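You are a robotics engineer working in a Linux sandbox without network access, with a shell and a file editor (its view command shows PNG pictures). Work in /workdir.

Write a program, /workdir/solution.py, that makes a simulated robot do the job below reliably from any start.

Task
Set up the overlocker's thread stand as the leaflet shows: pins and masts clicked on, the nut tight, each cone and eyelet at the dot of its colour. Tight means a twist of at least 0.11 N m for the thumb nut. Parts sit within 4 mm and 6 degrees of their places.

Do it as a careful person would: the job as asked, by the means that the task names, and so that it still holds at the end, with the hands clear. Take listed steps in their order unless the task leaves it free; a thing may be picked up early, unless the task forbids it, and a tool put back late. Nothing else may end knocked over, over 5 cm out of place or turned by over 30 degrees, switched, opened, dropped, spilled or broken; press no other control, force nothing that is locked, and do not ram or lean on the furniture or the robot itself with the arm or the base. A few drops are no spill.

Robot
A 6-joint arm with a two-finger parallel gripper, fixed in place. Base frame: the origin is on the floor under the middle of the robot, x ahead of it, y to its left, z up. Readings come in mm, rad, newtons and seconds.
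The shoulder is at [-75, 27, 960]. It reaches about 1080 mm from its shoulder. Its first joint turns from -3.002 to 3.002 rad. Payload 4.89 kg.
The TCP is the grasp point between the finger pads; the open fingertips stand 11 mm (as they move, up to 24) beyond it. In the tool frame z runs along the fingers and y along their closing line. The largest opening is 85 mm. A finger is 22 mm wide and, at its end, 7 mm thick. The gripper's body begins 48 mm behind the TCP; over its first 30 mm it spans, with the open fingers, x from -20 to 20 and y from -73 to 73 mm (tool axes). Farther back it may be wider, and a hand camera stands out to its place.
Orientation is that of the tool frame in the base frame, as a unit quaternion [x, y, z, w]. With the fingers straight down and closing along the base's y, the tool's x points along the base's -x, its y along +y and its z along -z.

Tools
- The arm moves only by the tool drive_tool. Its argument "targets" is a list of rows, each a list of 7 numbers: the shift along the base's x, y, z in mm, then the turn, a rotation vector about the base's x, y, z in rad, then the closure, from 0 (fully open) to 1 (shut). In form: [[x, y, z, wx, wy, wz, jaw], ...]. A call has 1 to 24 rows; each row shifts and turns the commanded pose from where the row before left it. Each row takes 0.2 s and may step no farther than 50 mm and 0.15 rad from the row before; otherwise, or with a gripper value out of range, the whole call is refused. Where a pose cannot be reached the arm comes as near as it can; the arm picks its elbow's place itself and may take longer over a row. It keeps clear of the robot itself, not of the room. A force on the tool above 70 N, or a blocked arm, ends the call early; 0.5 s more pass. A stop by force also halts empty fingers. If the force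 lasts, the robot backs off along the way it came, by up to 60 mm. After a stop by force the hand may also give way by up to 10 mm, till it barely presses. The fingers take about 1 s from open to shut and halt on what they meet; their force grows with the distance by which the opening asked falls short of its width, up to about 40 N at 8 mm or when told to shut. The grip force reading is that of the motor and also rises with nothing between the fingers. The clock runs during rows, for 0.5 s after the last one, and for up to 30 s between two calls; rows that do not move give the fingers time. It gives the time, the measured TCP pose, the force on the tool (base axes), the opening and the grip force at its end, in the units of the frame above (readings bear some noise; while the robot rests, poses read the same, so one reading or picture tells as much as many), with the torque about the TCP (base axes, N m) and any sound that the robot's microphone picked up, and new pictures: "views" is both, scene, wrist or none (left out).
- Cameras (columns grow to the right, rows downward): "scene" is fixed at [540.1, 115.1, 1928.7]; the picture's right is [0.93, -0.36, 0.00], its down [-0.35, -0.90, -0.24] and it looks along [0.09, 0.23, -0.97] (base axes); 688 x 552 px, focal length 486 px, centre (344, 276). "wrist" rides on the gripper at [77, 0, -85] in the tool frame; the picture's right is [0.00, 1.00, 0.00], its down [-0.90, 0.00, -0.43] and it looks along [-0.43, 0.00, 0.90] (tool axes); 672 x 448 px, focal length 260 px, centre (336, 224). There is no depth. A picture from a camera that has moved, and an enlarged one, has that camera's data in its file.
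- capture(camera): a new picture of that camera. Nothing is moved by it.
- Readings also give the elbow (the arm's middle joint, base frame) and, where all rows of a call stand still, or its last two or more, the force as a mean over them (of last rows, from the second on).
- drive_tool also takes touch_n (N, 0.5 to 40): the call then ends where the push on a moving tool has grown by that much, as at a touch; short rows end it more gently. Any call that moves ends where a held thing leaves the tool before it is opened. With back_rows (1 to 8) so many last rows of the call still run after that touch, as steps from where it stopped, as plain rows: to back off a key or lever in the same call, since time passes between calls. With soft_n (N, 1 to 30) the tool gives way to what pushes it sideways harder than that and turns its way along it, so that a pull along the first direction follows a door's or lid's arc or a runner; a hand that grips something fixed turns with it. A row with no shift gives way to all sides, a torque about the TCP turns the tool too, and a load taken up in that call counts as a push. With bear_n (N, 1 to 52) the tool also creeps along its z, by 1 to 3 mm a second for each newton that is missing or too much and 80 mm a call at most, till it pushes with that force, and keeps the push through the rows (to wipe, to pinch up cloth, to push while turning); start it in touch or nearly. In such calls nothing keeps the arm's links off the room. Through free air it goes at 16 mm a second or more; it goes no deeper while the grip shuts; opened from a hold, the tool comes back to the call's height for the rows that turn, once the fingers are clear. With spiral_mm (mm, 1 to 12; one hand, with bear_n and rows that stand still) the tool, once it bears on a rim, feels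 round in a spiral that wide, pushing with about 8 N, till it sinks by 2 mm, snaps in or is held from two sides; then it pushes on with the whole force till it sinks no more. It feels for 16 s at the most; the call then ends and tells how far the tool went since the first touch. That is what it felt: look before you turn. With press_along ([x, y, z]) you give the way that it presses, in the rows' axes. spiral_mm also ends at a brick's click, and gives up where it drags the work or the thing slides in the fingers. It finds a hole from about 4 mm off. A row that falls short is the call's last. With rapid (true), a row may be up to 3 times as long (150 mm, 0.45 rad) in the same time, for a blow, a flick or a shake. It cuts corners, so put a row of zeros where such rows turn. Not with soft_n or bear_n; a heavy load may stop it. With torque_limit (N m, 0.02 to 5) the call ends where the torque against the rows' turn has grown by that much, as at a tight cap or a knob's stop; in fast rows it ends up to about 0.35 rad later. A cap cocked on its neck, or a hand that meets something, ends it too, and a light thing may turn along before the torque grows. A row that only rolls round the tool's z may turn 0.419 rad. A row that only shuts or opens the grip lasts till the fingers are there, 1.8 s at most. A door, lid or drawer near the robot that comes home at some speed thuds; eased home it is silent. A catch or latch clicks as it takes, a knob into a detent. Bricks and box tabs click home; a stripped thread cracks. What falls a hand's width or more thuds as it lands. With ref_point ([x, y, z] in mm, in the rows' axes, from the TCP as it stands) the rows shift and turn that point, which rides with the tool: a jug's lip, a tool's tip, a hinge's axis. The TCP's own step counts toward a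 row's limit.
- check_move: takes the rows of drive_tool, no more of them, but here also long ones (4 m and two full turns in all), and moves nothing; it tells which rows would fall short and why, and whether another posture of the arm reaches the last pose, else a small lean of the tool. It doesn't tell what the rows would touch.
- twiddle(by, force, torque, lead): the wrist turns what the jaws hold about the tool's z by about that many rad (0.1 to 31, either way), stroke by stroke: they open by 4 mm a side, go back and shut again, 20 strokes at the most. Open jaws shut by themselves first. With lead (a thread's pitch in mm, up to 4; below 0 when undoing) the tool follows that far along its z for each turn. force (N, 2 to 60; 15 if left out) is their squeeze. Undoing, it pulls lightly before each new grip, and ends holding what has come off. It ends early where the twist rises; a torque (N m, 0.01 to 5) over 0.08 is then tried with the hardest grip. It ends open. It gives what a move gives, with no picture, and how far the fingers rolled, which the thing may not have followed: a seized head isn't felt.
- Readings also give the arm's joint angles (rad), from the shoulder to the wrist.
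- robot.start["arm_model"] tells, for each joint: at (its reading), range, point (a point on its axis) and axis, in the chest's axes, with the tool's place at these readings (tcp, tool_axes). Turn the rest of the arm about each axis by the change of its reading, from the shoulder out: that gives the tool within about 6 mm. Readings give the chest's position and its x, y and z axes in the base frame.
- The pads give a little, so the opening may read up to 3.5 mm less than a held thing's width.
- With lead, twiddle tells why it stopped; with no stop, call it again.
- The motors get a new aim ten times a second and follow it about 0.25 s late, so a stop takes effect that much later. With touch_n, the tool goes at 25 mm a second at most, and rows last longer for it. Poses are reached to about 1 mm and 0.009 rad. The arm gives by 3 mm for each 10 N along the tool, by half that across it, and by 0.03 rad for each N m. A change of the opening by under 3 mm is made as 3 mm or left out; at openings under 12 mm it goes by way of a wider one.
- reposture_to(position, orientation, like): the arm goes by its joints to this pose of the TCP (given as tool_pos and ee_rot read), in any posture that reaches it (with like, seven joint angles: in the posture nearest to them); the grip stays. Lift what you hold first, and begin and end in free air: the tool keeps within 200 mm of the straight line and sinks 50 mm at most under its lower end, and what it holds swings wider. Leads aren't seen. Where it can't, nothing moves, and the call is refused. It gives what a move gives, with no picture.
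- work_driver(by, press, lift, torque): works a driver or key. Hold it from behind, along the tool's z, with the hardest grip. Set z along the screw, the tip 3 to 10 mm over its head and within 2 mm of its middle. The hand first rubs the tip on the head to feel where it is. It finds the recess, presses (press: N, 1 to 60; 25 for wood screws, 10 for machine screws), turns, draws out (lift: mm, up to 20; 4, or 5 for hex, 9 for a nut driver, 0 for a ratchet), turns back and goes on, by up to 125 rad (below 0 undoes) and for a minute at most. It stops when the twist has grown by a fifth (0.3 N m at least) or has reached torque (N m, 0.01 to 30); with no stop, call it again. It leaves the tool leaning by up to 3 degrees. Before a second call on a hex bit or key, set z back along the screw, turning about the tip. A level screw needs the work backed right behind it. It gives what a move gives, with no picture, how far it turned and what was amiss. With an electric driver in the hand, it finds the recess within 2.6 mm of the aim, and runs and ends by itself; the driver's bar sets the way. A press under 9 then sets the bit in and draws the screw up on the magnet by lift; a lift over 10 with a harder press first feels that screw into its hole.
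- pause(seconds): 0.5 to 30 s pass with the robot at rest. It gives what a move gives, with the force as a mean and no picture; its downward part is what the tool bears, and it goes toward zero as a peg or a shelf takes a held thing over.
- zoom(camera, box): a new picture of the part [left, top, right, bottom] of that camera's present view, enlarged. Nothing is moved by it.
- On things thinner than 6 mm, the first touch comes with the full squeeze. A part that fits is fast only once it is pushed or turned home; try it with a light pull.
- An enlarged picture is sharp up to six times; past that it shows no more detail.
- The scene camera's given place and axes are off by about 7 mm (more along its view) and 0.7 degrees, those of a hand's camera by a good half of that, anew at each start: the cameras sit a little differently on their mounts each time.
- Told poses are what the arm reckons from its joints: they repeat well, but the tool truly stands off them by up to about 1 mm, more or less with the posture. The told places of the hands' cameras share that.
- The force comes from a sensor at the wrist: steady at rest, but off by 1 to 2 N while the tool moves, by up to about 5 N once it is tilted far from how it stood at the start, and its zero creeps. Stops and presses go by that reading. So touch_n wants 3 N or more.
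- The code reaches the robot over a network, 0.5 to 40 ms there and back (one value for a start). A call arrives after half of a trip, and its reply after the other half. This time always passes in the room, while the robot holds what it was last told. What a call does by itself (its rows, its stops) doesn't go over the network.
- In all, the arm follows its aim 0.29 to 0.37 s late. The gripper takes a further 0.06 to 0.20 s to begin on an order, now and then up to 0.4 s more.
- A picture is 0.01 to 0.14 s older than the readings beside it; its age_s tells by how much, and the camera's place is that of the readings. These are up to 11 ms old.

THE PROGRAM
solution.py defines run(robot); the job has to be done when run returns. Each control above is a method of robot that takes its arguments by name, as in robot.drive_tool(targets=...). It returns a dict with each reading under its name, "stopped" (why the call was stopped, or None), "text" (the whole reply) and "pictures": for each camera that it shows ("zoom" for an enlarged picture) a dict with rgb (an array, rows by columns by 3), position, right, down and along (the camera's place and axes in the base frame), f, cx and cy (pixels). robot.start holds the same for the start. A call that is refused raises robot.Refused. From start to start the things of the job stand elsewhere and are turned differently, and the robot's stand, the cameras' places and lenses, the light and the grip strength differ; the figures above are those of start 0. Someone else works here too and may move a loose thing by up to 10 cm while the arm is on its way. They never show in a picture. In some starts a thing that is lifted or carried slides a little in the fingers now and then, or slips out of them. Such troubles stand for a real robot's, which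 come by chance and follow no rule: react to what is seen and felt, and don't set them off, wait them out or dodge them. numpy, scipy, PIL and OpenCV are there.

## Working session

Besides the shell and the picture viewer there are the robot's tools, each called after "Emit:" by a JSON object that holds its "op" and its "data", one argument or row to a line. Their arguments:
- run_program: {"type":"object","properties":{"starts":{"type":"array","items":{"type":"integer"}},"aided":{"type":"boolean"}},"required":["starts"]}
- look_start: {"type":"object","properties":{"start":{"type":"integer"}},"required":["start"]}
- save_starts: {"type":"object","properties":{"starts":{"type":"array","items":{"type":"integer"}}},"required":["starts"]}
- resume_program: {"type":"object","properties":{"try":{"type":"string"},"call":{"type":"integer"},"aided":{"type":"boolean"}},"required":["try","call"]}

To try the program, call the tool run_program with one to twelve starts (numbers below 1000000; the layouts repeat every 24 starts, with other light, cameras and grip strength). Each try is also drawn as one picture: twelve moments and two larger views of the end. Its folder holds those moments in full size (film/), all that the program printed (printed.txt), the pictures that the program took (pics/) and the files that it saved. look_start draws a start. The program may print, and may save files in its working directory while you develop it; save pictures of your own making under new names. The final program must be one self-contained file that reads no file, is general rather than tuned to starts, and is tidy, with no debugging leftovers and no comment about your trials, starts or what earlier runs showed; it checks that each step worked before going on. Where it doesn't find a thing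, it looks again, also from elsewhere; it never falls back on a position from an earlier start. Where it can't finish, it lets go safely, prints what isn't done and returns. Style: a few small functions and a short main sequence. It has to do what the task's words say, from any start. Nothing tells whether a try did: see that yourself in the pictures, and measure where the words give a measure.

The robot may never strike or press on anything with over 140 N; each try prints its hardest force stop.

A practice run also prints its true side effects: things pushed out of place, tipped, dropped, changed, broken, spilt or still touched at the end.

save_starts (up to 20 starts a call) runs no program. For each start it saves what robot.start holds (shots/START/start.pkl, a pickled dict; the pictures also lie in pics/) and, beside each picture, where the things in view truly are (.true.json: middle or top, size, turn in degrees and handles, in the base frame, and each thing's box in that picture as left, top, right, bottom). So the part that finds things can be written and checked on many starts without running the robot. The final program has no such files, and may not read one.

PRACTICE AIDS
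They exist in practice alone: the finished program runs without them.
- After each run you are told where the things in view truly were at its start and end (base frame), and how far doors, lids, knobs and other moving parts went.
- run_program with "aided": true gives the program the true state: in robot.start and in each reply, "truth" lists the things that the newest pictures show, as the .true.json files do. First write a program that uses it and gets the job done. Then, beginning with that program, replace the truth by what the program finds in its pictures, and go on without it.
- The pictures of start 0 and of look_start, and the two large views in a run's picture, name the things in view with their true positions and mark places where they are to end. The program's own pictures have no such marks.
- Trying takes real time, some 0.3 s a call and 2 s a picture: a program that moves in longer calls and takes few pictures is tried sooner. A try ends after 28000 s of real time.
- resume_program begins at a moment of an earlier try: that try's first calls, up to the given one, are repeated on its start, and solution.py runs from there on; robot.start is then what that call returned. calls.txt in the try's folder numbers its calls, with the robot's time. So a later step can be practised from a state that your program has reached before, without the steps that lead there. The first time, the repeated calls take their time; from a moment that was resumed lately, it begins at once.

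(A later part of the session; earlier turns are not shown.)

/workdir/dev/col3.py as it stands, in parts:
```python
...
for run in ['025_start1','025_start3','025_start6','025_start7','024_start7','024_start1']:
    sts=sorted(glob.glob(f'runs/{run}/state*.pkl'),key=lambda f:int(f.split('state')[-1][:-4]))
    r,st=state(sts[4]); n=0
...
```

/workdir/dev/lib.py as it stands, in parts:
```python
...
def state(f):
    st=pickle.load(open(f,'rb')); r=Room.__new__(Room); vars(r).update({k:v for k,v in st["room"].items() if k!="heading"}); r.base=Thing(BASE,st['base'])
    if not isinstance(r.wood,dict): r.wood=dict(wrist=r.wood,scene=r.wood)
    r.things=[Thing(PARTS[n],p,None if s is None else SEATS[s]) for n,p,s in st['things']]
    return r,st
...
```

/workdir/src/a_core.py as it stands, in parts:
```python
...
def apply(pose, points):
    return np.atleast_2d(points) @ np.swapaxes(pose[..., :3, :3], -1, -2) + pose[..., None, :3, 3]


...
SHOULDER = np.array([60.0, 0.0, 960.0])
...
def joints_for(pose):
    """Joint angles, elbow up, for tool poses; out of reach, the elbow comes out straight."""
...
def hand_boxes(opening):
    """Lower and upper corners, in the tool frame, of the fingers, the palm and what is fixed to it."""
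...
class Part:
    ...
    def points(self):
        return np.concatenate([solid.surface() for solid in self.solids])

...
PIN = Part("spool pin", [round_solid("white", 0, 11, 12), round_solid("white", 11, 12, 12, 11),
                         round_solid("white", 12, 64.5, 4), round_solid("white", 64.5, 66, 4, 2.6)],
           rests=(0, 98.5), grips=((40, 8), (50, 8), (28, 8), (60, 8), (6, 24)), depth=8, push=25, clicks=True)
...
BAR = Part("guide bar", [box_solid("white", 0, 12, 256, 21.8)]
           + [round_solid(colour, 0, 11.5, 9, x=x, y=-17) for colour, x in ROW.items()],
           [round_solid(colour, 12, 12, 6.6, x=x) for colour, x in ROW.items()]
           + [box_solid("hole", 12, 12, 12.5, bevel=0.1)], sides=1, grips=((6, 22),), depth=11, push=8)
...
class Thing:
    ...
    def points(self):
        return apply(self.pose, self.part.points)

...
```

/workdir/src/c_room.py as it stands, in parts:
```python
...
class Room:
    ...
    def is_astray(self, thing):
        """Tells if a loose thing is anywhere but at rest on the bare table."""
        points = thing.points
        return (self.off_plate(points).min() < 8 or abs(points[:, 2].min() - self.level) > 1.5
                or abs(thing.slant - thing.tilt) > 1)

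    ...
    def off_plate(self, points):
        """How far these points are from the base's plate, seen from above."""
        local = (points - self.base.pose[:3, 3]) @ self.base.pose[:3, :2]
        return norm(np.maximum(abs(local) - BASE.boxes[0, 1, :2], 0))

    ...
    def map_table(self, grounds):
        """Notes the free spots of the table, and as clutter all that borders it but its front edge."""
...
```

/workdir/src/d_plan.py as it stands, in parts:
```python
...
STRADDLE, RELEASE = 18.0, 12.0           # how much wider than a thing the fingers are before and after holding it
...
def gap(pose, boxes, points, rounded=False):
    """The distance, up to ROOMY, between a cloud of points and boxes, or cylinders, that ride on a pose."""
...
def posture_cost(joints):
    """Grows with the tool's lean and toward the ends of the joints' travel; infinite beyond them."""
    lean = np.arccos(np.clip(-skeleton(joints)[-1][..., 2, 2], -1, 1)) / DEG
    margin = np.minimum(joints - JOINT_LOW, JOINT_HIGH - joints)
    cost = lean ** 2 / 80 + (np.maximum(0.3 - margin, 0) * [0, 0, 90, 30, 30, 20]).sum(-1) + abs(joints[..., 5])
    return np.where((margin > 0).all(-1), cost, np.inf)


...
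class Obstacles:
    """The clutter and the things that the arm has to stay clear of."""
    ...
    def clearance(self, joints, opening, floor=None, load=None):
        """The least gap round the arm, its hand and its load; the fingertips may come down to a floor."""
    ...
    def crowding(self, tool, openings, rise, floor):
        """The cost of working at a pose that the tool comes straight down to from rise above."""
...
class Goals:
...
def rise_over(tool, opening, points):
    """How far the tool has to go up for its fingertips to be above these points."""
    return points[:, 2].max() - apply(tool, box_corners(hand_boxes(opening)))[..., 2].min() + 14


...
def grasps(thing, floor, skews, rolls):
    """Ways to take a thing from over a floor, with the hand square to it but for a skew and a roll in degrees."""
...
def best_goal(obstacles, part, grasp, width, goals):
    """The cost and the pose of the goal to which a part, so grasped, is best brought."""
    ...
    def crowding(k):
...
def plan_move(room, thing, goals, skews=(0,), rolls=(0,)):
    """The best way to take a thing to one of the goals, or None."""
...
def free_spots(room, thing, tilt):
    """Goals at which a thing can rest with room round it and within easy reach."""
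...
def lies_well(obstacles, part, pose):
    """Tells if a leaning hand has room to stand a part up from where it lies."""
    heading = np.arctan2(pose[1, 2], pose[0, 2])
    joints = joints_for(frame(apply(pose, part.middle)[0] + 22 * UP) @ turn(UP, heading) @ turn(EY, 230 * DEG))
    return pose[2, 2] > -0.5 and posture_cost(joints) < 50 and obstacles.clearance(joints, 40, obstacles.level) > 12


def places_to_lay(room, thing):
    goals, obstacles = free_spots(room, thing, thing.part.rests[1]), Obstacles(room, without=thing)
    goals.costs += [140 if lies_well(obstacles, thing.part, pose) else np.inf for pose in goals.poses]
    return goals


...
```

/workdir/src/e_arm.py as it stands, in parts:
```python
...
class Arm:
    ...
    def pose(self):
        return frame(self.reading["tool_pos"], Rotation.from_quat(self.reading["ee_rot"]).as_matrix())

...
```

```bash
cd /workdir && cat src/a_core.py; sed -n 290,335p src/f_job.py
```

```text
"""Assembles the overlocker's thread stand in the order of its leaflet.

Lengths are in mm and angles in rad; poses are 4 x 4 matrices in the robot's base frame.
"""
from contextlib import suppress
from dataclasses import dataclass, field, replace
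from functools import cache, cached_property, partial
from heapq import heappop, heappush
from itertools import pairwise, product

import cv2
import numpy as np
from scipy.ndimage import minimum_filter1d
from scipy.optimize import least_squares
from scipy.spatial import cKDTree
from scipy.spatial.transform import Rotation

# ---------------------------------------------------------------- geometry

EX, EY, UP = np.eye(3)
DEG = np.pi / 180


class Setback(Exception):
    """A step did not work out and has to be taken up again."""


def dot(a, b):
    return np.einsum("...k,...k", a, b)


def cross(a, b):
    return a[..., [1, 2, 0]] * b[..., [2, 0, 1]] - a[..., [2, 0, 1]] * b[..., [1, 2, 0]]


def norm(v):
    return np.sqrt(dot(v, v))


def unit(v):
    return v / np.maximum(norm(v), 1e-9)[..., None]


def frame(position, axes=np.eye(3)):
    position = np.asarray(position, float)
    pose = np.zeros(np.broadcast_shapes(position.shape[:-1], axes.shape[:-2]) + (4, 4))
    pose[..., :3, :3], pose[..., :3, 3], pose[..., 3, 3] = axes, position, 1
    return pose


def turn(axis, angle=1.0):
    return frame([0, 0, 0], Rotation.from_rotvec(np.multiply.outer(angle, axis)).as_matrix())


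def twist(step):
    """The pose for a shift and a rotation vector, given as six numbers."""
    step = np.asarray(step, float)
    return frame(step[..., :3], Rotation.from_rotvec(step[..., 3:]).as_matrix())


def apply(pose, points):
    return np.atleast_2d(points) @ np.swapaxes(pose[..., :3, :3], -1, -2) + pose[..., None, :3, 3]


def between(start, goal):
    """The shift and rotation vector, in base axes, that take one pose to another."""
    spin = Rotation.from_matrix(goal[:3, :3] @ start[:3, :3].T).as_rotvec()
    return np.r_[goal[:3, 3] - start[:3, 3], spin]


def raised(pose, height):
    return frame(np.multiply.outer(height, UP)) @ pose


def segment_distance(points, a, b):
    along = np.clip(dot(points - a, b - a) / dot(b - a, b - a), 0, 1)
    return norm(points - a - along[..., None] * (b - a))


inv = np.linalg.inv

# ---------------------------------------------------------------- the robot

SHOULDER = np.array([60.0, 0.0, 960.0])
UPPER_ARM, FOREARM, SIDESTEP, WRIST, HAND = 425.0, 392.0, 134.0, 100.0, 242.1
JOINT_LOW = np.array([-1.9, -0.12, 0.15, 0.4, 0.3, -2.95])
JOINT_HIGH = np.array([1.75, 1.9, 2.7, 4.5, 2.84, 2.95])
CAMERA = frame([77, 0, -85]) @ turn(EY, -25.45 * DEG) @ turn(UP, 90 * DEG)
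FULL_OPENING = 85.0
EASY_REACH, FARTHEST = 630.0, 1070.0   # from the shoulder, for a thing on the table
NUT_REACH = 860.0                      # likewise, for an upright hand over the mast


def skeleton(joints):
    """The elbow, the three wrist joints and the tool's pose at these joint angles."""
    swivel, shoulder, elbow, pitch, lean, roll = np.moveaxis(joints, -1, 0)[..., None]
    out = np.cos(swivel) * EX + np.sin(swivel) * EY
    left = cross(UP, out)
    bend = SHOULDER + UPPER_ARM * (np.sin(shoulder) * out + np.cos(shoulder) * UP)
    first = bend + FOREARM * (np.sin(shoulder + elbow) * out + np.cos(shoulder + elbow) * UP)
    link = np.cos(pitch - shoulder - elbow) * out + np.sin(pitch - shoulder - elbow) * UP
    z = np.sin(lean) * cross(left, link) + np.cos(lean) * left
    x = -np.cos(roll) * link - np.sin(roll) * cross(z, link)
    second = first + SIDESTEP * left
    third = second + WRIST * link
    return bend, first, second, third, frame(third + HAND * z, np.stack([x, cross(z, x), z], -1))


def joints_for(pose):
    """Joint angles, elbow up, for tool poses; out of reach, the elbow comes out straight."""
    x, z = pose[..., :3, 0], pose[..., :3, 2]
    wrist = pose[..., :3, 3] - HAND * z - SHOULDER
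    swivel = np.arctan2(wrist[..., 1], wrist[..., 0])
    swivel = swivel - np.arcsin(np.minimum(SIDESTEP / norm(wrist[..., :2]), 1))
    out = np.stack([np.cos(swivel), np.sin(swivel), 0 * swivel], -1)
    left = cross(UP, out)
    link = unit(cross(z, left))
    ahead, above = dot(wrist - WRIST * link, out), dot(wrist - WRIST * link, UP)
    stretch = (ahead ** 2 + above ** 2 - UPPER_ARM ** 2 - FOREARM ** 2) / (2 * UPPER_ARM * FOREARM)
    elbow = np.arccos(np.clip(stretch, -1, 1))
    shoulder = np.arctan2(ahead, above)
    shoulder = shoulder - np.arctan2(FOREARM * np.sin(elbow), UPPER_ARM + FOREARM * np.cos(elbow))
    pitch = shoulder + elbow + np.arctan2(link[..., 2], dot(link, out))
    lean = np.arccos(np.clip(dot(z, left), -1, 1))
    roll = np.arctan2(-dot(x, cross(z, link)), -dot(x, link))
    return np.stack([swivel, shoulder, elbow, pitch, lean, roll], -1)


def fingertip(opening):
    """How far the fingertips stand beyond the TCP; their linkage swings them forward as they shut."""
    return np.sqrt(57.15 ** 2 - (opening / 2 - 5.2) ** 2) - 32.8


@cache
def hand_boxes(opening):
    """Lower and upper corners, in the tool frame, of the fingers, the palm and what is fixed to it."""
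    y, z = opening / 2, fingertip(opening)
    finger = np.array([[[-11, y, z - 38], [11, y + 7, z]],
                       [[-8, y + 7, z - 40], [8, y + 14, z - 6]],
                       [[-19, y, -50], [19, y + 30, z - 39]],
                       [[-15, 30, -92], [15, 63 + y / 4, -36]]])
    rest = np.array([[[-20, -44, -96], [20, 44, -47]],
                     [[35, -13, -122], [95, 13, -80]],
                     [[-54, -20, -117], [-31, 20, -79]]])
    return np.concatenate([finger, np.sort(finger * [1, -1, 1], axis=1), rest])


def box_corners(boxes):
    return boxes[:, list(product((0, 1), repeat=3)), [0, 1, 2]]


# ---------------------------------------------------------------- the parts


@dataclass
class Solid:
    """A convex piece of a part: a lower and an upper outline; a flat mark where the two coincide."""
    colour: str
    rims: np.ndarray

    @property
    def corners(self):
        return self.rims.reshape(-1, 3)

    def surface(self, spacing=7.0):
        """Points spread over the sides and the top."""
        loop = np.concatenate([self.rims, self.rims[:, :1]], 1)
        run = np.r_[0, np.cumsum(norm(np.diff(loop[0], axis=0)))]
        stops = np.linspace(0, run[-1], int(run[-1] / spacing) + 5)
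        low, high = (np.stack([np.interp(stops, run, c) for c in rim.T], 1) for rim in loop)
        middle = self.rims[1].mean(0)
        sides = np.linspace(low, high, int(norm(high - low).max() / spacing) + 2)
        top = np.linspace(high, 0 * high + middle, int(norm(high - middle).max() / (2 * spacing)) + 2)
        return np.concatenate([sides, top]).reshape(-1, 3)


def round_solid(colour, z0, z1, r0, r1=None, x=0.0, y=0.0):
    a = np.linspace(0, 2 * np.pi, 48, endpoint=False)
    return Solid(colour, np.array([np.c_[x + r * np.cos(a), y + r * np.sin(a), 0 * a + z]
                                   for r, z in ((r0, z0), (r1 or r0, z1))]))


def box_solid(colour, z0, z1, length, width=None, y=0.0, bevel=0.6):
    a, b = length / 2, (width or length) / 2
    half = np.array([[a, b - bevel], [a - bevel, b], [bevel - a, b], [-a, b - bevel]])
    outline = np.r_[half, -half] + [0, y]
    return Solid(colour, np.array([np.c_[outline, np.full(8, z)] for z in (z0, z1)]))


@dataclass(eq=False)
class Part:
    """A kind of part. Its origin is the middle of its foot and its z runs up its axis."""
    name: str
    solids: list
    marks: list = field(default_factory=list)
    sides: int = 0            # ways round in which it fits; 0 for any
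    rests: tuple = (0,)       # tilts of its axis, in degrees, at which it stays on the table
    grips: tuple = ()         # height on the axis and width, for each place to hold it by
    depth: float = 0.0        # how far it goes on after it first meets its seat
    push: float = 0.0         # N, to send it home
    clicks: bool = False
    lean: float = 60.0        # degrees that the tool may lean while it is put on
    slides: tuple = (0,)      # how far over its seat it may be let go, where the hand has no room lower down

    @cached_property
    def points(self):
        return np.concatenate([solid.surface() for solid in self.solids])

    @cached_property
    def boxes(self):
        return np.array([[solid.corners.min(0), solid.corners.max(0)] for solid in self.solids])

    @cached_property
    def middle(self):
        return UP * self.points[:, 2].max() / 2

    @cached_property
    def anchor(self):
        """The piece by whose colour it is spotted."""
        return self.marks[2] if self.marks else self.solids[0]

    @cached_property
    def radius(self):
        return norm(self.points - self.middle).max()

    def resting(self, tilt, level):
        """Its pose at rest on a level, with its middle over the origin."""
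        pose = turn(EY, tilt * DEG) @ frame(-self.middle)
        return raised(pose, level - apply(pose, self.points)[:, 2].min())

    def spins(self, step=15):
        return turn(UP, np.arange(0, 360, 360 / self.sides if self.sides else step) * DEG)


ROW = {"yellow": -117.0, "green": -39.0, "red": 39.0, "blue": 117.0}
PLATE, STUD_Y, POST_Y, DOT_Y, POST_WIDTH = 12.0, -13.0, 51.0, -61.0, 14.0

BASE = Part("base", [box_solid("white", 0, PLATE, 330, 149.5, bevel=2),
                     box_solid("metal", PLATE, 32, POST_WIDTH, y=POST_Y)]
            + [round_solid("metal", PLATE, 20, 4, x=x, y=STUD_Y) for x in ROW.values()],
            [round_solid(colour, PLATE, PLATE, 9, x=x, y=DOT_Y) for colour, x in ROW.items()], sides=1)
PIN = Part("spool pin", [round_solid("white", 0, 11, 12), round_solid("white", 11, 12, 12, 11),
                         round_solid("white", 12, 64.5, 4), round_solid("white", 64.5, 66, 4, 2.6)],
           rests=(0, 98.5), grips=((40, 8), (50, 8), (28, 8), (60, 8), (6, 24)), depth=8, push=25, clicks=True)
HOLDER = Part("cone holder", [round_solid("black", 0, 31.7, 25.3, 21.3)],
              rests=(0, 97, 180), grips=((17, 50), (23, 49)), depth=54, push=8)
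MAST = Part("long mast", [box_solid("black", 0, 24, 31.8, bevel=1), box_solid("metal", 24, 125, 12)],
            sides=4, rests=(0, 95.6), grips=((60, 12), (80, 12), (108, 12), (12, 32)), depth=20, push=28, clicks=True)
EXTENSION = Part("mast extension", [box_solid("black", 0, 25, 26, bevel=1), box_solid("metal", 25, 83, 12),
                                    box_solid("black", 83, 89, 22), box_solid("metal", 89, 100, 11.6),
                                    round_solid("metal", 100, 112, 2.9)],
                 sides=4, rests=(0, 91.8), grips=((86, 22), (64, 12), (46, 12), (12, 26)),
                 depth=22, push=28, clicks=True)
BAR = Part("guide bar", [box_solid("white", 0, 12, 256, 21.8)]
           + [round_solid(colour, 0, 11.5, 9, x=x, y=-17) for colour, x in ROW.items()],
           [round_solid(colour, 12, 12, 6.6, x=x) for colour, x in ROW.items()]
           + [box_solid("hole", 12, 12, 12.5, bevel=0.1)], sides=1, grips=((6, 22),), depth=11, push=8)
NUT = Part("thumb nut", [round_solid("black", 0, 15.6, 12.4)],
           rests=(0, 90, 180), grips=((9, 26), (13, 26), (3, 26)), depth=11, push=6, lean=0)
CONES = {colour: Part(f"{colour} cone",
                      [round_solid(colour, 14, 97.5, 31.3, 21.5), round_solid(colour, 97.5, 99.5, 21.5, 17.5),
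                       round_solid("card", 0, 14, 32, 30.8), round_solid("card", 99.5, 109.5, 17.25, 16.25)],
                      rests=(0, 96.7), grips=((90, 48), (70, 53), (104, 45), (45, 59)), depth=66, push=6,
                      slides=(0, 12, 24)) for colour in ROW}


@dataclass(eq=False)
class Seat:
    """The place of a part on the finished stand, in the base's frame."""
    part: Part
    place: tuple
    covered: bool = False   # by the guide bar, so that the part has to come in from a side


LEAFLET = [[Seat(PIN, (x, STUD_Y, PLATE)) for x in ROW.values()],
           [Seat(HOLDER, (x, STUD_Y, 24)) for x in ROW.values()],
           [Seat(MAST, (0, POST_Y, PLATE))],
           [Seat(EXTENSION, (0, POST_Y, 115))],
           [Seat(BAR, (0, POST_Y, 204))],
           [Seat(NUT, (0, POST_Y, 216))],
           [Seat(CONES[colour], (x, STUD_Y, PLATE), covered=True) for colour, x in ROW.items()]]


@dataclass(eq=False)
class Thing:
    """One part in the room."""
    part: Part
    pose: np.ndarray = None   # as last seen; None while it is lost
    seat: Seat = None         # where it has been put on
    fast: bool = True         # false for a nut that would not come tight
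    elusive: bool = False     # a search has missed it, so that a faint sight of it will have to do
    setbacks: int = 0
    trace: np.ndarray = None  # where it was when it got lost

    def lose(self):
        self.trace, self.pose, self.seat = self.middle, None, None

    @property
    def points(self):
        return apply(self.pose, self.part.points)

    @property
    def shapes(self):
        return [apply(self.pose, solid.corners) for solid in self.part.solids]

    @property
    def middle(self):
        return apply(self.pose, self.part.middle)[0]

    @property
    def slant(self):
        """The angle of its axis to the vertical, in degrees."""
        return np.arccos(np.clip(self.pose[2, 2], -1, 1)) / DEG

    @property
    def tilt(self):
        """The nearest tilt at which it can rest."""
        return min(self.part.rests, key=lambda tilt: abs(tilt - self.slant))

    @property
    def upright(self):
        return self.slant < 25


        view, thing.pose = self.glance(), expected
        if not self.shows(view, thing, 0.3):
            raise Setback(f"the {thing.part.name} is not where it should be")
        self.close_on(move.pick, move.width, thing.part.name, move.askew)
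        slip = between(move.pick, arm.pose)
        print(f"   grip {arm.width} slip {slip[:3]} {slip[3:] / DEG} force {arm.reading['ft_force']}")  #DEV
        slip = np.r_[slip[:3] @ move.pick[:3, :3], slip[3:] @ move.pick[:3, :3]] * [1, 0, 1, 0, 1, 0]
        self.held, self.hold, self.held_width = thing, inv(move.grasp @ twist(slip)), arm.width
        if self.lift():
            raise Setback(f"the {thing.part.name} did not come up")
        self.check_hold()

    def close_on(self, tool, width, name, askew=0.0):
        """Comes down to a tool pose and shuts the fingers on what should be between them there."""
        arm = self.arm
        if arm.move(tool, touch_n=6) and arm.pose[2, 3] > tool[2, 3] + 2.5:
            raise Setback(f"the fingers met something on the way to the {name}")
        arm.grip(0)
        if not -4.5 < arm.width - width < 4.5 + askew:
            raise Setback(f"the fingers did not get the {name}")

    def lift(self, height=30):
        """Raises the hand by a height and on until it has room, but not into anything; returns why it was stopped."""
        leg, gaps = Obstacles(self.room, self.held).ray(self.arm.joints, UP, *self.bulk)
        tools = skeleton(leg)[-1]
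        merit = np.minimum(gaps, 8) + np.minimum(tools[:, 2, 3] - tools[0, 2, 3] - height, 0)
        return self.arm.move(tools[merit.argmax()], touch_n=6)

    def still_holds(self):
        return self.held is not None and self.arm.width > self.held_width - 4

    def check_hold(self):
        if not self.still_holds():
            raise Setback(f"the {self.held.part.name} slipped out of the fingers")

    def let_go(self, way_out=None):
        """Opens the fingers and takes them up and away from the thing."""
        arm, thing = self.arm, self.held
        thing.pose, self.held = arm.pose @ self.hold, None
        arm.grip(arm.width + RELEASE)
        arm.move(raised(arm.pose, rise_over(arm.pose, arm.opening, thing.points)), touch_n=8)
        self.back_out(way_out)
        if Obstacles(self.room).clearance(arm.joints, FULL_OPENING) > 8:
            arm.grip(FULL_OPENING)

    def set_down(self, goal):
```

View /workdir/runs/034_start39/film.png

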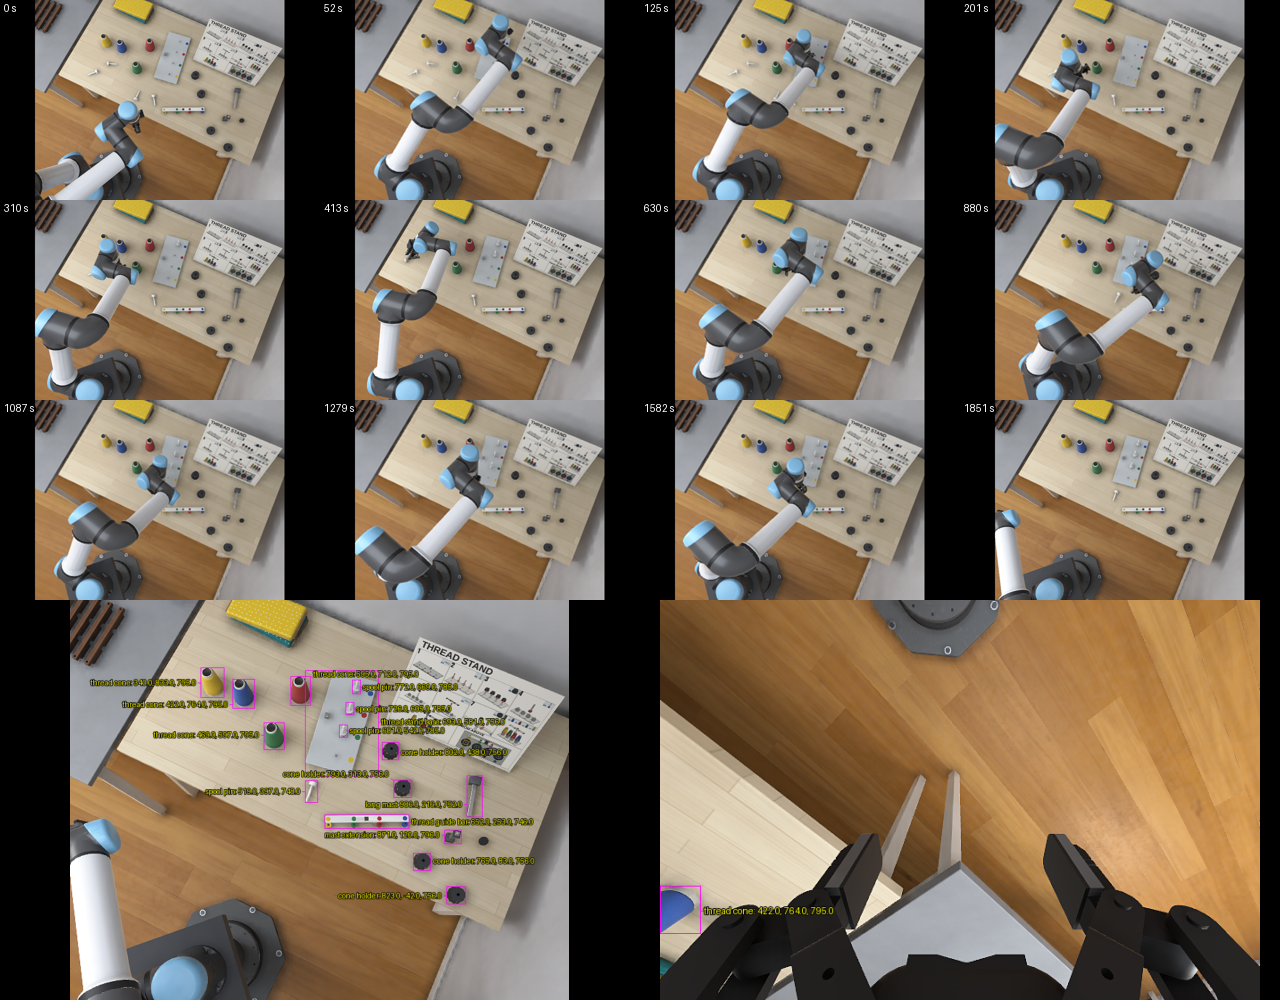

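```bash
cd /workdir && cat > dev/t39.py <<'E'
exec(open('/workdir/dev/lib.py').read())
r,st=state(sys.argv[1])
pin=[t for t in r.loose if t.part is PIN][0]
print(pin.middle, np.degrees(np.arctan2(pin.pose[1,2],pin.pose[0,2])), len(r.spots), r.off_plate(pin.points).min(), r.is_astray(pin))
ob=Obstacles(r,pin)
g=free_spots(r,pin,0); print('upright goals',np.unique(g.poses[:,:2,3].round(),axis=0), np.unique(g.costs))
print('lies well',lies_well(ob,PIN,pin.pose))
g2=places_to_lay(r,pin); print('lay goals',np.isfinite(g2.costs).sum(), len(g2.costs))
for k in np.where(np.isfinite(g2.costs))[0][::2]: print(apply(g2.poses[k],PIN.middle)[0], np.degrees(np.arctan2(g2.poses[k][1,2],g2.poses[k][0,2])).round(), g2.costs[k])
t=time.time(); m=plan_move(r,pin,g); print('up',m and m.cost,time.time()-t)
t=time.time(); m=plan_move(r,pin,g2); print('lay',m and m.cost,time.time()-t)
bar=[t for t in r.loose if t.part is BAR][0]
try:
    g3=free_spots(r,bar,0); print(np.unique(g3.poses[:,:2,3].round(),axis=0)); m=plan_move(r,bar,g3); print('bar',m and m.cost)
except Setback as e: print(e)
im=np.full((900,900,3),255,np.uint8)
P=lambda p:(int(p[0]*.7+50),int(800-p[1]*.7))
for p in r.spots: cv2.circle(im,P(p),1,(0,180,0),-1)
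for p in r.clutter: cv2.circle(im,P(p),1,(0,0,255),-1)
for t in r.known:
    for p in t.points: cv2.circle(im,P(p),0,(0,0,0),-1)
for p in g.poses[:,:3,3]: cv2.circle(im,P(p),5,(255,0,0),1)
cv2.circle(im,P(SHOULDER),5,(255,0,255),-1)
cv2.imwrite('pics/m.png',im)
E
python3 dev/t39.py runs/034_start39/state172.pkl
```

```text
[507.43 374.35 749.9 ] -100.0 1042 77.98545463595275 False
upright goals [[222. 684.]
 [285. 621.]
 [285. 684.]
 [348. 579.]
 [348. 642.]
 [390. 495.]
 [453. 453.]
 [495. 390.]] [23.4  26.47 26.51 27.64 28.41 29.84 31.77 33.7 ]
lies well False
lay goals 48 288
[432.  453.  749.9] 0.0 167.46193484760266
[432.  453.  749.9] 20.0 167.46193484760266
[432.  453.  749.9] 40.0 167.46193484760266
[432.  453.  749.9] 100.0 167.46193484760266
[327.  642.  749.9] 20.0 167.75259434893124
[327.  579.  749.9] 40.0 169.48232982561157
[327.  579.  749.9] 60.0 169.48232982561157
[327.  579.  749.9] 80.0 169.48232982561157
[327.  579.  749.9] 100.0 169.48232982561157
[264.  684.  749.9] 0.0 171.18927780654812
[264.  621.  749.9] 0.0 173.94481721653318
[264.  621.  749.9] 20.0 173.94481721653318
[264.  621.  749.9] 40.0 173.94481721653318
[264.  621.  749.9] 60.0 173.94481721653318
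[264.  621.  749.9] 80.0 173.94481721653318
[264.  621.  749.9] 100.0 173.94481721653318
[201.  705.  749.9] 0.0 174.5351961771533
[201.  705.  749.9] 20.0 174.5351961771533
[474.  390.  749.9] 20.0 177.9494902377789
[474.  390.  749.9] 40.0 177.9494902377789
[474.  390.  749.9] 60.0 177.9494902377789
[474.  390.  749.9] 80.0 177.9494902377789
[138.  705.  749.9] 0.0 179.87468966796774
[138.  705.  749.9] 20.0 179.87468966796774
up None 0.24353647232055664
lay None 0.6764926910400391
[[201. 705.]]
bar None
```

View /workdir/pics/m.png

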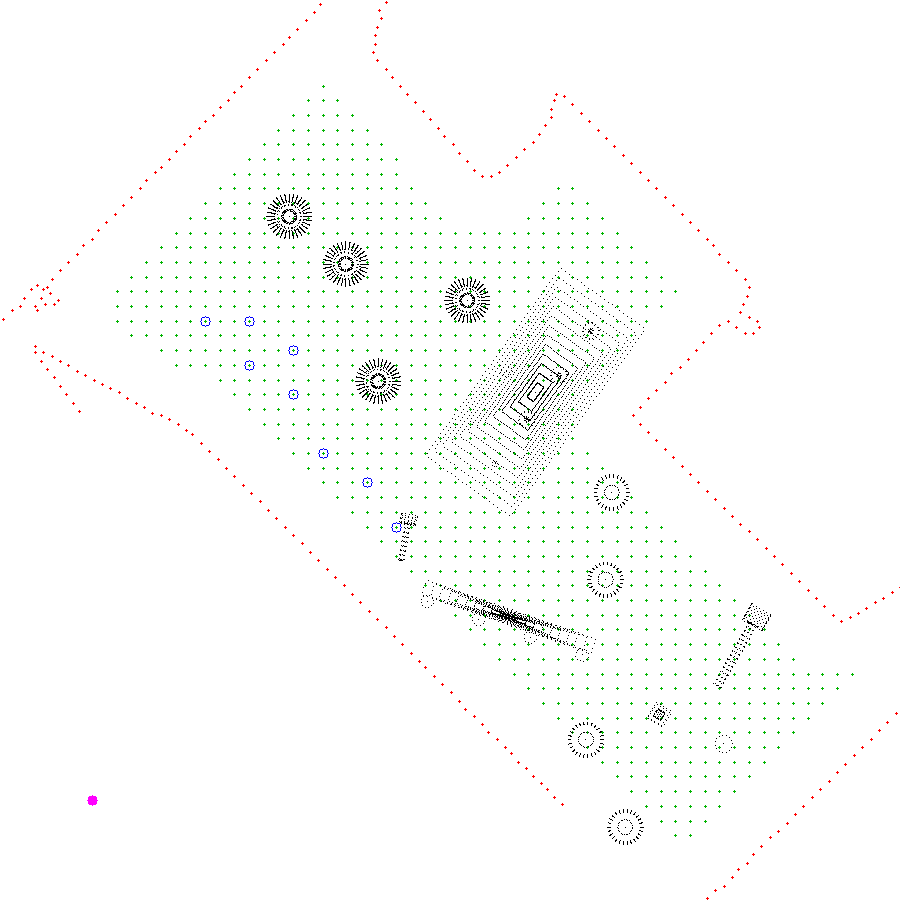

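```bash
cd /workdir && cat src/b_vision.py | head -230; grep -n CLUTTER_HEIGHT src/*.py
```

```text
# ---------------------------------------------------------------- seeing

# Mean and spread of (brightness, red over blue, green over both), as logarithms and against the wood.
COLOURS = {"wood": ((-0.1, 0.005, 0.0), (0.22, 0.035, 0.018)),
           "white": ((0.08, -0.2, -0.03), (0.25, 0.06, 0.02)),
           "black": ((-0.95, -0.22, -0.04), (0.4, 0.11, 0.035)),
           "red": ((-0.7, 0.75, -0.48), (0.4, 0.25, 0.13)),
           "green": ((-0.8, -0.38, 0.48), (0.4, 0.15, 0.12)),
           "blue": ((-0.7, -1.05, -0.13), (0.4, 0.25, 0.06)),
           "yellow": ((-0.4, 1.05, 0.42), (0.4, 0.3, 0.12)),
           "other": ((-0.4, 0.3, 0.0), (0.7, 0.6, 0.3))}
PLATE_TINT = (0.13, -0.25, -0.03)
GONE, RECOGNISED, BEYOND_DOUBT = 0.47, 0.6, 0.75
LEAST_OUTLINE = 15   # points of an outline that have to be in sight for it to be judged
USUAL_TABLE_HEIGHT, CLUTTER_HEIGHT = 740.0, 300.0


def blurred(image, sigma):
    return cv2.GaussianBlur(np.float32(image), (0, 0), sigma)


def grown(mask, pixels):
    size = 2 * int(round(pixels)) + 1
    return cv2.dilate(mask, cv2.getStructuringElement(cv2.MORPH_ELLIPSE, (size, size)))


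def sample(image, pixels):
    x, y = np.moveaxis(pixels.astype(np.float32), -1, 0)
    return cv2.remap(image, x, y, cv2.INTER_LINEAR, borderMode=cv2.BORDER_REPLICATE)


def fill(mask, pixels, value=1):
    hull = cv2.convexHull(np.clip(pixels * 16, -1e6, 1e6).astype(np.int32))
    cv2.fillConvexPoly(mask, hull, value, cv2.LINE_8, 4)


def opposed(rgb):
    red, green, blue = cv2.split(rgb)
    return np.dstack([(red + green + blue) / 3, red - blue, green - (red + blue) / 2])


def colour_features(rgb, blur):
    return opposed(np.log(blurred(rgb, blur) + 4))


def gradients(features, blur):
    """Colour gradients along x and y, scaled so that a faint but true edge measures about 1."""
    return [cv2.Sobel(features * np.float32([1, 2.5, 2.5]), -1, *order, scale=blur * 5) for order in ((1, 0), (0, 1))]


def edge_directions(gx, gy):
    """Cosine and sine of twice the angle of each edge, fading to nothing where the edge is weak."""
    return np.dstack([dot(gx, gx) - dot(gy, gy), 2 * dot(gx, gy)]) / (dot(gx, gx) + dot(gy, gy) + 1)[..., None]


@dataclass(eq=False)
class View:
    """A picture with its camera, and a mask of the pixels that something hides."""
    rgb: np.ndarray
    hidden: np.ndarray
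    pose: np.ndarray
    f: float
    centre: np.ndarray
    camera: str = "wrist"

    @classmethod
    def of(cls, reading, camera):
        picture = reading["pictures"][camera]
        axes = np.array([picture[name] for name in ("right", "down", "along")]).T
        return cls(picture["rgb"], np.zeros(picture["rgb"].shape[:2], np.uint8), frame(picture["position"], axes),
                   picture["f"], np.array([picture["cx"], picture["cy"]]) - 0.5, camera)

    @cached_property
    def slopes(self):
        light = blurred(self.rgb, 5).mean(-1, keepdims=True) + 4
        return [slope / light for slope in gradients(opposed(blurred(self.rgb, 0.9)), 0.9)]

    def local(self, points):
        return (points - self.pose[:3, 3]) @ self.pose[:3, :3]

    def project(self, points):
        local = self.local(points)
        return self.f * local[..., :2] / np.maximum(local[..., 2:], 1) + self.centre

    def shows(self, pixels):
        inside = ((pixels > 3) & (pixels < np.array(self.hidden.shape[::-1]) - 4)).all(-1)
        return inside & (sample(self.hidden, pixels.reshape(-1, *pixels.shape[-2:])) == 0).reshape(inside.shape)

    def rays(self, pixels):
        return np.dstack([(pixels - self.centre) / self.f, np.ones(pixels.shape[:2])]) @ self.pose[:3, :3].T

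    def scale(self, point):
        """Pixels for each mm at this point."""
        return self.f / max(self.local(point)[2], 30)

    def cast(self, points, level):
        """Where the rays through these points meet a level."""
        rays = points - self.pose[:3, 3]
        return self.pose[:3, 3] + rays * (level - self.pose[2, 3]) / np.minimum(rays[..., 2:], -1e-3)

    def without(self, shapes):
        """The same view, with what these convex shapes cover marked as hidden."""
        cover = np.zeros_like(self.hidden)
        for corners in shapes:
            if self.local(corners)[:, 2].min() > 5:
                fill(cover, self.project(corners))
        return replace(self, hidden=self.hidden | grown(cover, 3))

    def around(self, points, margin):
        pixels, size = self.project(points), np.array(self.hidden.shape[::-1])
        low = np.clip(pixels.min(0) - margin, 0, size - 16).astype(int)
        high = np.clip(pixels.max(0) + margin, low + 16, size).astype(int)
        window = np.s_[low[1]:high[1], low[0]:high[0]]
        return replace(self, rgb=self.rgb[window], hidden=self.hidden[window], centre=self.centre - low)


def outline(view, part, pose):
    """Visible points of the part's outline (part frame), their normals in the picture and their weights."""
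    solids = part.solids[:1 if part is BASE else None]
    cover = np.zeros_like(view.hidden)
    for solid in solids:
        fill(cover, view.project(apply(pose, solid.corners)))
    found = []
    for solid, is_mark in [(s, False) for s in solids] + [(s, True) for s in part.marks]:
        pixels = view.project(apply(pose, solid.corners))
        ring = cv2.convexHull(pixels.astype(np.float32), returnPoints=False)[:, 0]
        ring = np.r_[ring, ring[0]]
        run = np.r_[0, np.cumsum(norm(np.diff(pixels[ring], axis=0)))]
        stops = np.linspace(0, run[-1], min(int(run[-1] / (1.0 if is_mark else 2.5)), 200), endpoint=False)
        points = np.stack([np.interp(stops, run, c) for c in solid.corners[ring].T], 1)
        normals = unit(np.diff(pixels[ring], axis=0))[np.searchsorted(run, stops, "right") - 1, ::-1] * [1, -1]
        pixels = view.project(apply(pose, points))
        good = view.shows(pixels) & (is_mark | (sample(cover, (pixels + 2.5 * normals)[None])[0] == 0))
        weight = 1.0 if solid.colour in COLOURS and (is_mark or part is not BASE) else 0.4
        found.append((points[good], normals[good], np.full(good.sum(), weight)))
    return [np.concatenate(column) for column in zip(*found)]


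def outline_scores(view, part, pose, trials, blur):
    """How well, up to 1, edges in the picture run along the outline at each of the trial poses."""
    points, normals, weights = outline(view, part, pose)
    if len(points) < LEAST_OUTLINE:
        return np.zeros(len(trials))
    directions = edge_directions(*gradients(colour_features(view.rgb, blur), blur))
    wanted = np.c_[normals[:, 0] ** 2 - normals[:, 1] ** 2, 2 * normals.prod(1)] * (weights / weights.sum())[:, None]
    return np.einsum("tpk,pk->t", sample(directions, view.project(apply(trials, points))), wanted)


def edge_matches(view, part, pose, reach):
    """For each outline point, the strongest edge within reach (pixels) along its normal."""
    points, normals, weights = outline(view, part, pose)
    if not len(points):
        return points, normals, normals, weights
    line = view.project(apply(pose, points))[:, None] + normals[:, None] * np.linspace(-reach, reach, 33)[:, None]
    gx, gy = (sample(slope, line) for slope in view.slopes)
    strength = norm(gx * normals[:, :1, None] + gy * normals[:, 1:, None])
    peaks = (strength / np.maximum(strength.max(1, keepdims=True), 1e-6)) ** 16
    targets = (line * peaks[..., None]).sum(1) / np.maximum(peaks.sum(1), 1e-6)[:, None]
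    return points, normals, targets, weights * np.minimum(strength.max(1) / 2, 1)


def misfit(view, pose, matches):
    points, normals, targets, weights = matches
    return dot(view.project(apply(pose, points)) - targets, normals) * weights


def locate(view, part, pose, pivot, spread):
    """Fits the part's outline to the picture and returns the pose and its score.

    The part may shift along and turn about the axes of pivot by up to the six numbers in spread.
    """
    scale = view.scale(apply(pose, part.middle)[0])
    spread = np.array(spread, float)
    free = np.flatnonzero(spread)
    travel = spread * ([1] * 3 + [part.radius] * 3)
    view = view.around(apply(pose, part.points), norm(travel) * scale + 15)
    grid = max(1.0, 1.5 / scale, (np.prod(2 * travel[free]) / 3000) ** (1 / len(free)))
    steps = np.array(list(product(*(np.arange(-n, n + 1) * s / max(n, 1) for s, n in zip(spread, travel // grid)))))

    def moved(step):
        return pivot @ twist(step) @ inv(pivot) @ pose

    def residuals(values, matches):
        step[free] = values
        return np.r_[misfit(view, moved(step), matches), values / spread[free] * np.sqrt(len(matches[0]) + 1) / 6]

    scores = outline_scores(view, part, pose, moved(steps), max(1.0, 0.4 * grid * scale))
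    step = steps[np.argmax(scores - 0.03 * norm(steps[:, free] / spread[free]))]
    for reach in np.maximum(np.array([1.5, 1.0, 0.5]) * grid * scale, 2.2):
        step[free] = least_squares(residuals, step[free], args=(edge_matches(view, part, moved(step), reach),),
                                   loss="cauchy", f_scale=reach / 4, x_scale=spread[free], max_nfev=15).x
    pose = moved(step)
    return pose, outline_scores(view, part, pose, pose[None], max(1.0, 0.35 * scale))[0]


def right_way_round(view, nut):
    """The nut's pose, turned over if the face that a view shows belies it: only its foot has a bore."""
    facing = unit(view.pose[:3, 3] - nut.middle) @ nut.pose[:3, 2]
    face = nut.pose @ frame(NUT.middle * (1 + np.sign(facing)))
    rings = np.multiply.outer([1, 7], turn(UP, np.arange(12) * 30 * DEG)[:, :3, 0])
    inner, outer = np.median(sample(colour_features(view.rgb, 0.5), view.project(apply(face, rings)))[..., 0], 1)
    if abs(facing) > 0.5 and (inner < outer - 0.3) == (facing > 0):
        return nut.pose @ frame(2 * NUT.middle) @ turn(EY, np.pi)
    return nut.pose


def likeness(tints, mean, spread):
    off = cv2.transform(tints, np.c_[np.eye(3), np.negative(mean)] / np.c_[list(spread)])
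    return np.exp(-dot(off, off) / 2) / np.prod(spread).item() ** 0.5 + 1e-12


def background(features, seen, usual, tolerance):
    """The colour that a bare surface has at each cell, under the light that falls there."""
    coarse, seen = features[::8, ::8], seen[::8, ::8]
    alike = seen & (abs(coarse - usual)[..., 1:] < (0.09, 0.05)).all(-1)
    local = np.median(coarse[alike], 0) if alike.sum() > 20 else np.float32(usual)
    for _ in range(6):
        bare = (seen & (abs(coarse - local) < tolerance).all(-1))[..., None]
        spread = blurred(np.dstack([coarse * bare, bare]), 4)
        local = (spread[..., :3] + 0.02 * local) / (spread[..., 3:] + 0.02)
    return cv2.resize(local, features.shape[1::-1])


class Ground:
    """A picture laid out on the table's level: each cell's likelihood of each colour, and its edges."""
    CELL = 1.5

    def __init__(self, view, level, bounds, wood):
        pixels = np.dstack(np.indices(view.hidden.shape)[::-1])
        rays = unit(view.rays(pixels))
src/b_vision.py:15:USUAL_TABLE_HEIGHT, CLUTTER_HEIGHT = 740.0, 300.0
src/c_room.py:205:        self.clutter = (rim[:, None] + np.arange(10, CLUTTER_HEIGHT, 25)[:, None] * UP).reshape(-1, 3)
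```

```bash
cd /workdir && cat > dev/t39b.py <<'E'
exec(open('/workdir/dev/lib.py').read())
r,st=state(sys.argv[1])
pin=[t for t in r.loose if t.part is PIN][0]
ob=Obstacles(r,pin)
g2=places_to_lay(r,pin)
moves=list(grasps(pin,max(pin.points[:,2].min(),r.level),(0,),(0,)))
print(len(moves), r.level, pin.points[:,2].min())
for m in moves:
    lean=np.degrees(np.arccos(-m.pick[2,2]))
    if lean>12: continue
    j=joints_for(m.pick); op=m.width+STRADDLE
    rise=max(rise_over(m.pick,op,pin.points),40)
    c=ob.crowding(m.pick,(m.width,op),rise,m.floor)
    e=best_goal(ob,PIN,m.grasp,m.width,g2)[0] if np.isfinite(c) else None
    print(m.width, f"{lean:.0f}", j, posture_cost(j).round(), 'gap',gap(m.pick,hand_boxes(op),pin.points).round(1),'clear',round(ob.clearance(j,op,m.floor),1),c,e)
E
python3 dev/t39b.py runs/034_start39/state172.pkl
```

```text
240 741.281818305458 741.281818305458
8 12 [0.52 0.59 1.82 2.29 1.73 2.27] 4.0 gap 9.1 clear -35.8 inf None
8 6 [0.49 0.57 1.87 2.38 1.66 2.24] 3.0 gap 9.1 clear -37.4 inf None
8 2 [0.46 0.56 1.92 2.46 1.59 2.21] 2.0 gap 9.1 clear -37.9 inf None
8 4 [0.44 0.55 1.96 2.55 1.52 2.18] 2.0 gap 9.1 clear -42.3 inf None
8 9 [0.41 0.54 2.01 2.63 1.45 2.16] 3.0 gap 9.1 clear -40.5 inf None
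8 9 [ 0.41  0.54  2.01  2.63  1.45 -0.98] 2.0 gap 9.1 clear -40.5 inf None
8 3 [ 0.44  0.55  1.96  2.55  1.52 -0.96] 1.0 gap 9.1 clear -42.3 inf None
8 2 [ 0.46  0.56  1.92  2.46  1.59 -0.93] 1.0 gap 9.1 clear -37.9 inf None
8 6 [ 0.49  0.57  1.87  2.38  1.66 -0.9 ] 1.0 gap 9.1 clear -37.4 inf None
8 12 [ 0.52  0.59  1.82  2.29  1.73 -0.87] 3.0 gap 9.1 clear -35.8 inf None
8 12 [0.5  0.58 1.85 2.3  1.73 2.26] 4.0 gap 9.1 clear -42.1 inf None
8 6 [0.48 0.56 1.9  2.39 1.66 2.22] 3.0 gap 9.1 clear -36.5 inf None
8 2 [0.45 0.55 1.94 2.48 1.59 2.19] 2.0 gap 9.1 clear -37.6 inf None
8 4 [0.42 0.54 1.99 2.56 1.52 2.17] 2.0 gap 9.1 clear -39.4 inf None
8 9 [0.39 0.53 2.03 2.64 1.45 2.14] 3.0 gap 9.1 clear -40.1 inf None
8 9 [ 0.39  0.53  2.03  2.64  1.45 -1.  ] 2.0 gap 9.1 clear -40.1 inf None
8 3 [ 0.42  0.54  1.99  2.56  1.52 -0.97] 1.0 gap 9.1 clear -39.4 inf None
8 2 [ 0.45  0.55  1.94  2.48  1.59 -0.95] 1.0 gap 9.1 clear -37.6 inf None
8 6 [ 0.48  0.56  1.9   2.39  1.66 -0.92] 1.0 gap 9.1 clear -36.5 inf None
8 12 [ 0.5   0.58  1.85  2.3   1.73 -0.88] 3.0 gap 9.1 clear -42.1 inf None
8 12 [0.53 0.61 1.79 2.27 1.72 2.29] 4.0 gap 9.1 clear -36.7 inf None
8 6 [0.51 0.59 1.84 2.36 1.66 2.25] 3.0 gap 8.1 clear -38.5 inf None
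8 2 [0.48 0.57 1.89 2.45 1.59 2.23] 2.0 gap 5.7 clear -37.8 inf None
8 4 [0.45 0.56 1.94 2.54 1.52 2.2 ] 2.0 gap 3.4 clear -42.2 inf None
8 9 [0.42 0.55 1.98 2.62 1.45 2.17] 3.0 gap 1.4 clear -41.5 inf None
8 9 [ 0.42  0.55  1.98  2.62  1.45 -0.97] 2.0 gap 1.4 clear -41.5 inf None
8 3 [ 0.45  0.56  1.94  2.54  1.52 -0.94] 1.0 gap 3.4 clear -42.2 inf None
8 2 [ 0.48  0.57  1.89  2.45  1.59 -0.92] 1.0 gap 5.7 clear -37.8 inf None
8 6 [ 0.51  0.59  1.84  2.36  1.66 -0.89] 1.0 gap 8.1 clear -38.5 inf None
8 12 [ 0.53  0.61  1.79  2.27  1.72 -0.85] 3.0 gap 9.1 clear -36.7 inf None
24 12 [0.56 0.64 1.73 2.23 1.72 2.32] 4.0 gap 9.3 clear -20.2 inf None
24 6 [0.54 0.62 1.78 2.33 1.66 2.28] 3.0 gap 9.3 clear -38.9 inf None
24 2 [0.51 0.6  1.84 2.42 1.59 2.26] 2.0 gap 9.3 clear -38.3 inf None
24 4 [0.48 0.59 1.89 2.51 1.52 2.23] 2.0 gap 9.3 clear -43.4 inf None
24 9 [0.45 0.58 1.94 2.6  1.45 2.2 ] 3.0 gap 9.3 clear -44.2 inf None
24 9 [ 0.45  0.58  1.94  2.6   1.45 -0.94] 2.0 gap 9.3 clear -44.2 inf None
24 3 [ 0.48  0.59  1.89  2.51  1.52 -0.91] 1.0 gap 9.3 clear -43.4 inf None
24 2 [ 0.51  0.6   1.84  2.42  1.59 -0.89] 1.0 gap 9.3 clear -38.3 inf None
24 6 [ 0.54  0.62  1.78  2.33  1.66 -0.86] 1.0 gap 9.3 clear -38.9 inf None
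24 12 [ 0.56  0.64  1.73  2.23  1.72 -0.83] 2.0 gap 9.3 clear -20.2 inf None
```

```bash
cd /workdir && cat > dev/tmap.py <<'E'
exec(open('/workdir/dev/lib.py').read())
tiles=[]
for run in sys.argv[2:]:
    fs=sorted(glob.glob(run+'/state*.pkl'),key=lambda f:int(f.split('state')[-1][:-4]))
    if len(fs)<2: continue
    r,st=state(fs[1])
    if not hasattr(r,'bare'): continue
    if sys.argv[1]=='new': r.map_table([])
    im=np.dstack([255-60*r.bare]*3).astype(np.uint8)
    P=lambda p:(int(p[0]/3+500),int(p[1]/3+500))
    for p in r.spots: cv2.circle(im,P(p),1,(0,180,0),-1)
    for p in r.clutter[::12]: cv2.circle(im,P(p),2,(0,0,255),-1)
    for t in r.known:
        for p in t.points[::3]: cv2.circle(im,P(p),0,(0,0,0),-1)
    cv2.circle(im,P(SHOULDER),6,(255,0,255),-1)
    c=P(r.centre); im=cv2.copyMakeBorder(im,300,300,300,300,cv2.BORDER_CONSTANT,value=(255,255,255))[c[1]:c[1]+600,c[0]:c[0]+600][::-1]
    im=cv2.resize(im,(380,380),interpolation=cv2.INTER_AREA); cv2.putText(im,run[5:],(5,15),0,.5,(0,0,0)); tiles.append(im)
while len(tiles)%4: tiles.append(0*tiles[0])
cv2.imwrite('pics/m.png',np.vstack([np.hstack(tiles[i:i+4]) for i in range(0,len(tiles),4)]))
E
python3 dev/tmap.py old runs/033_* runs/034_*
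```

```text
(no output)
```

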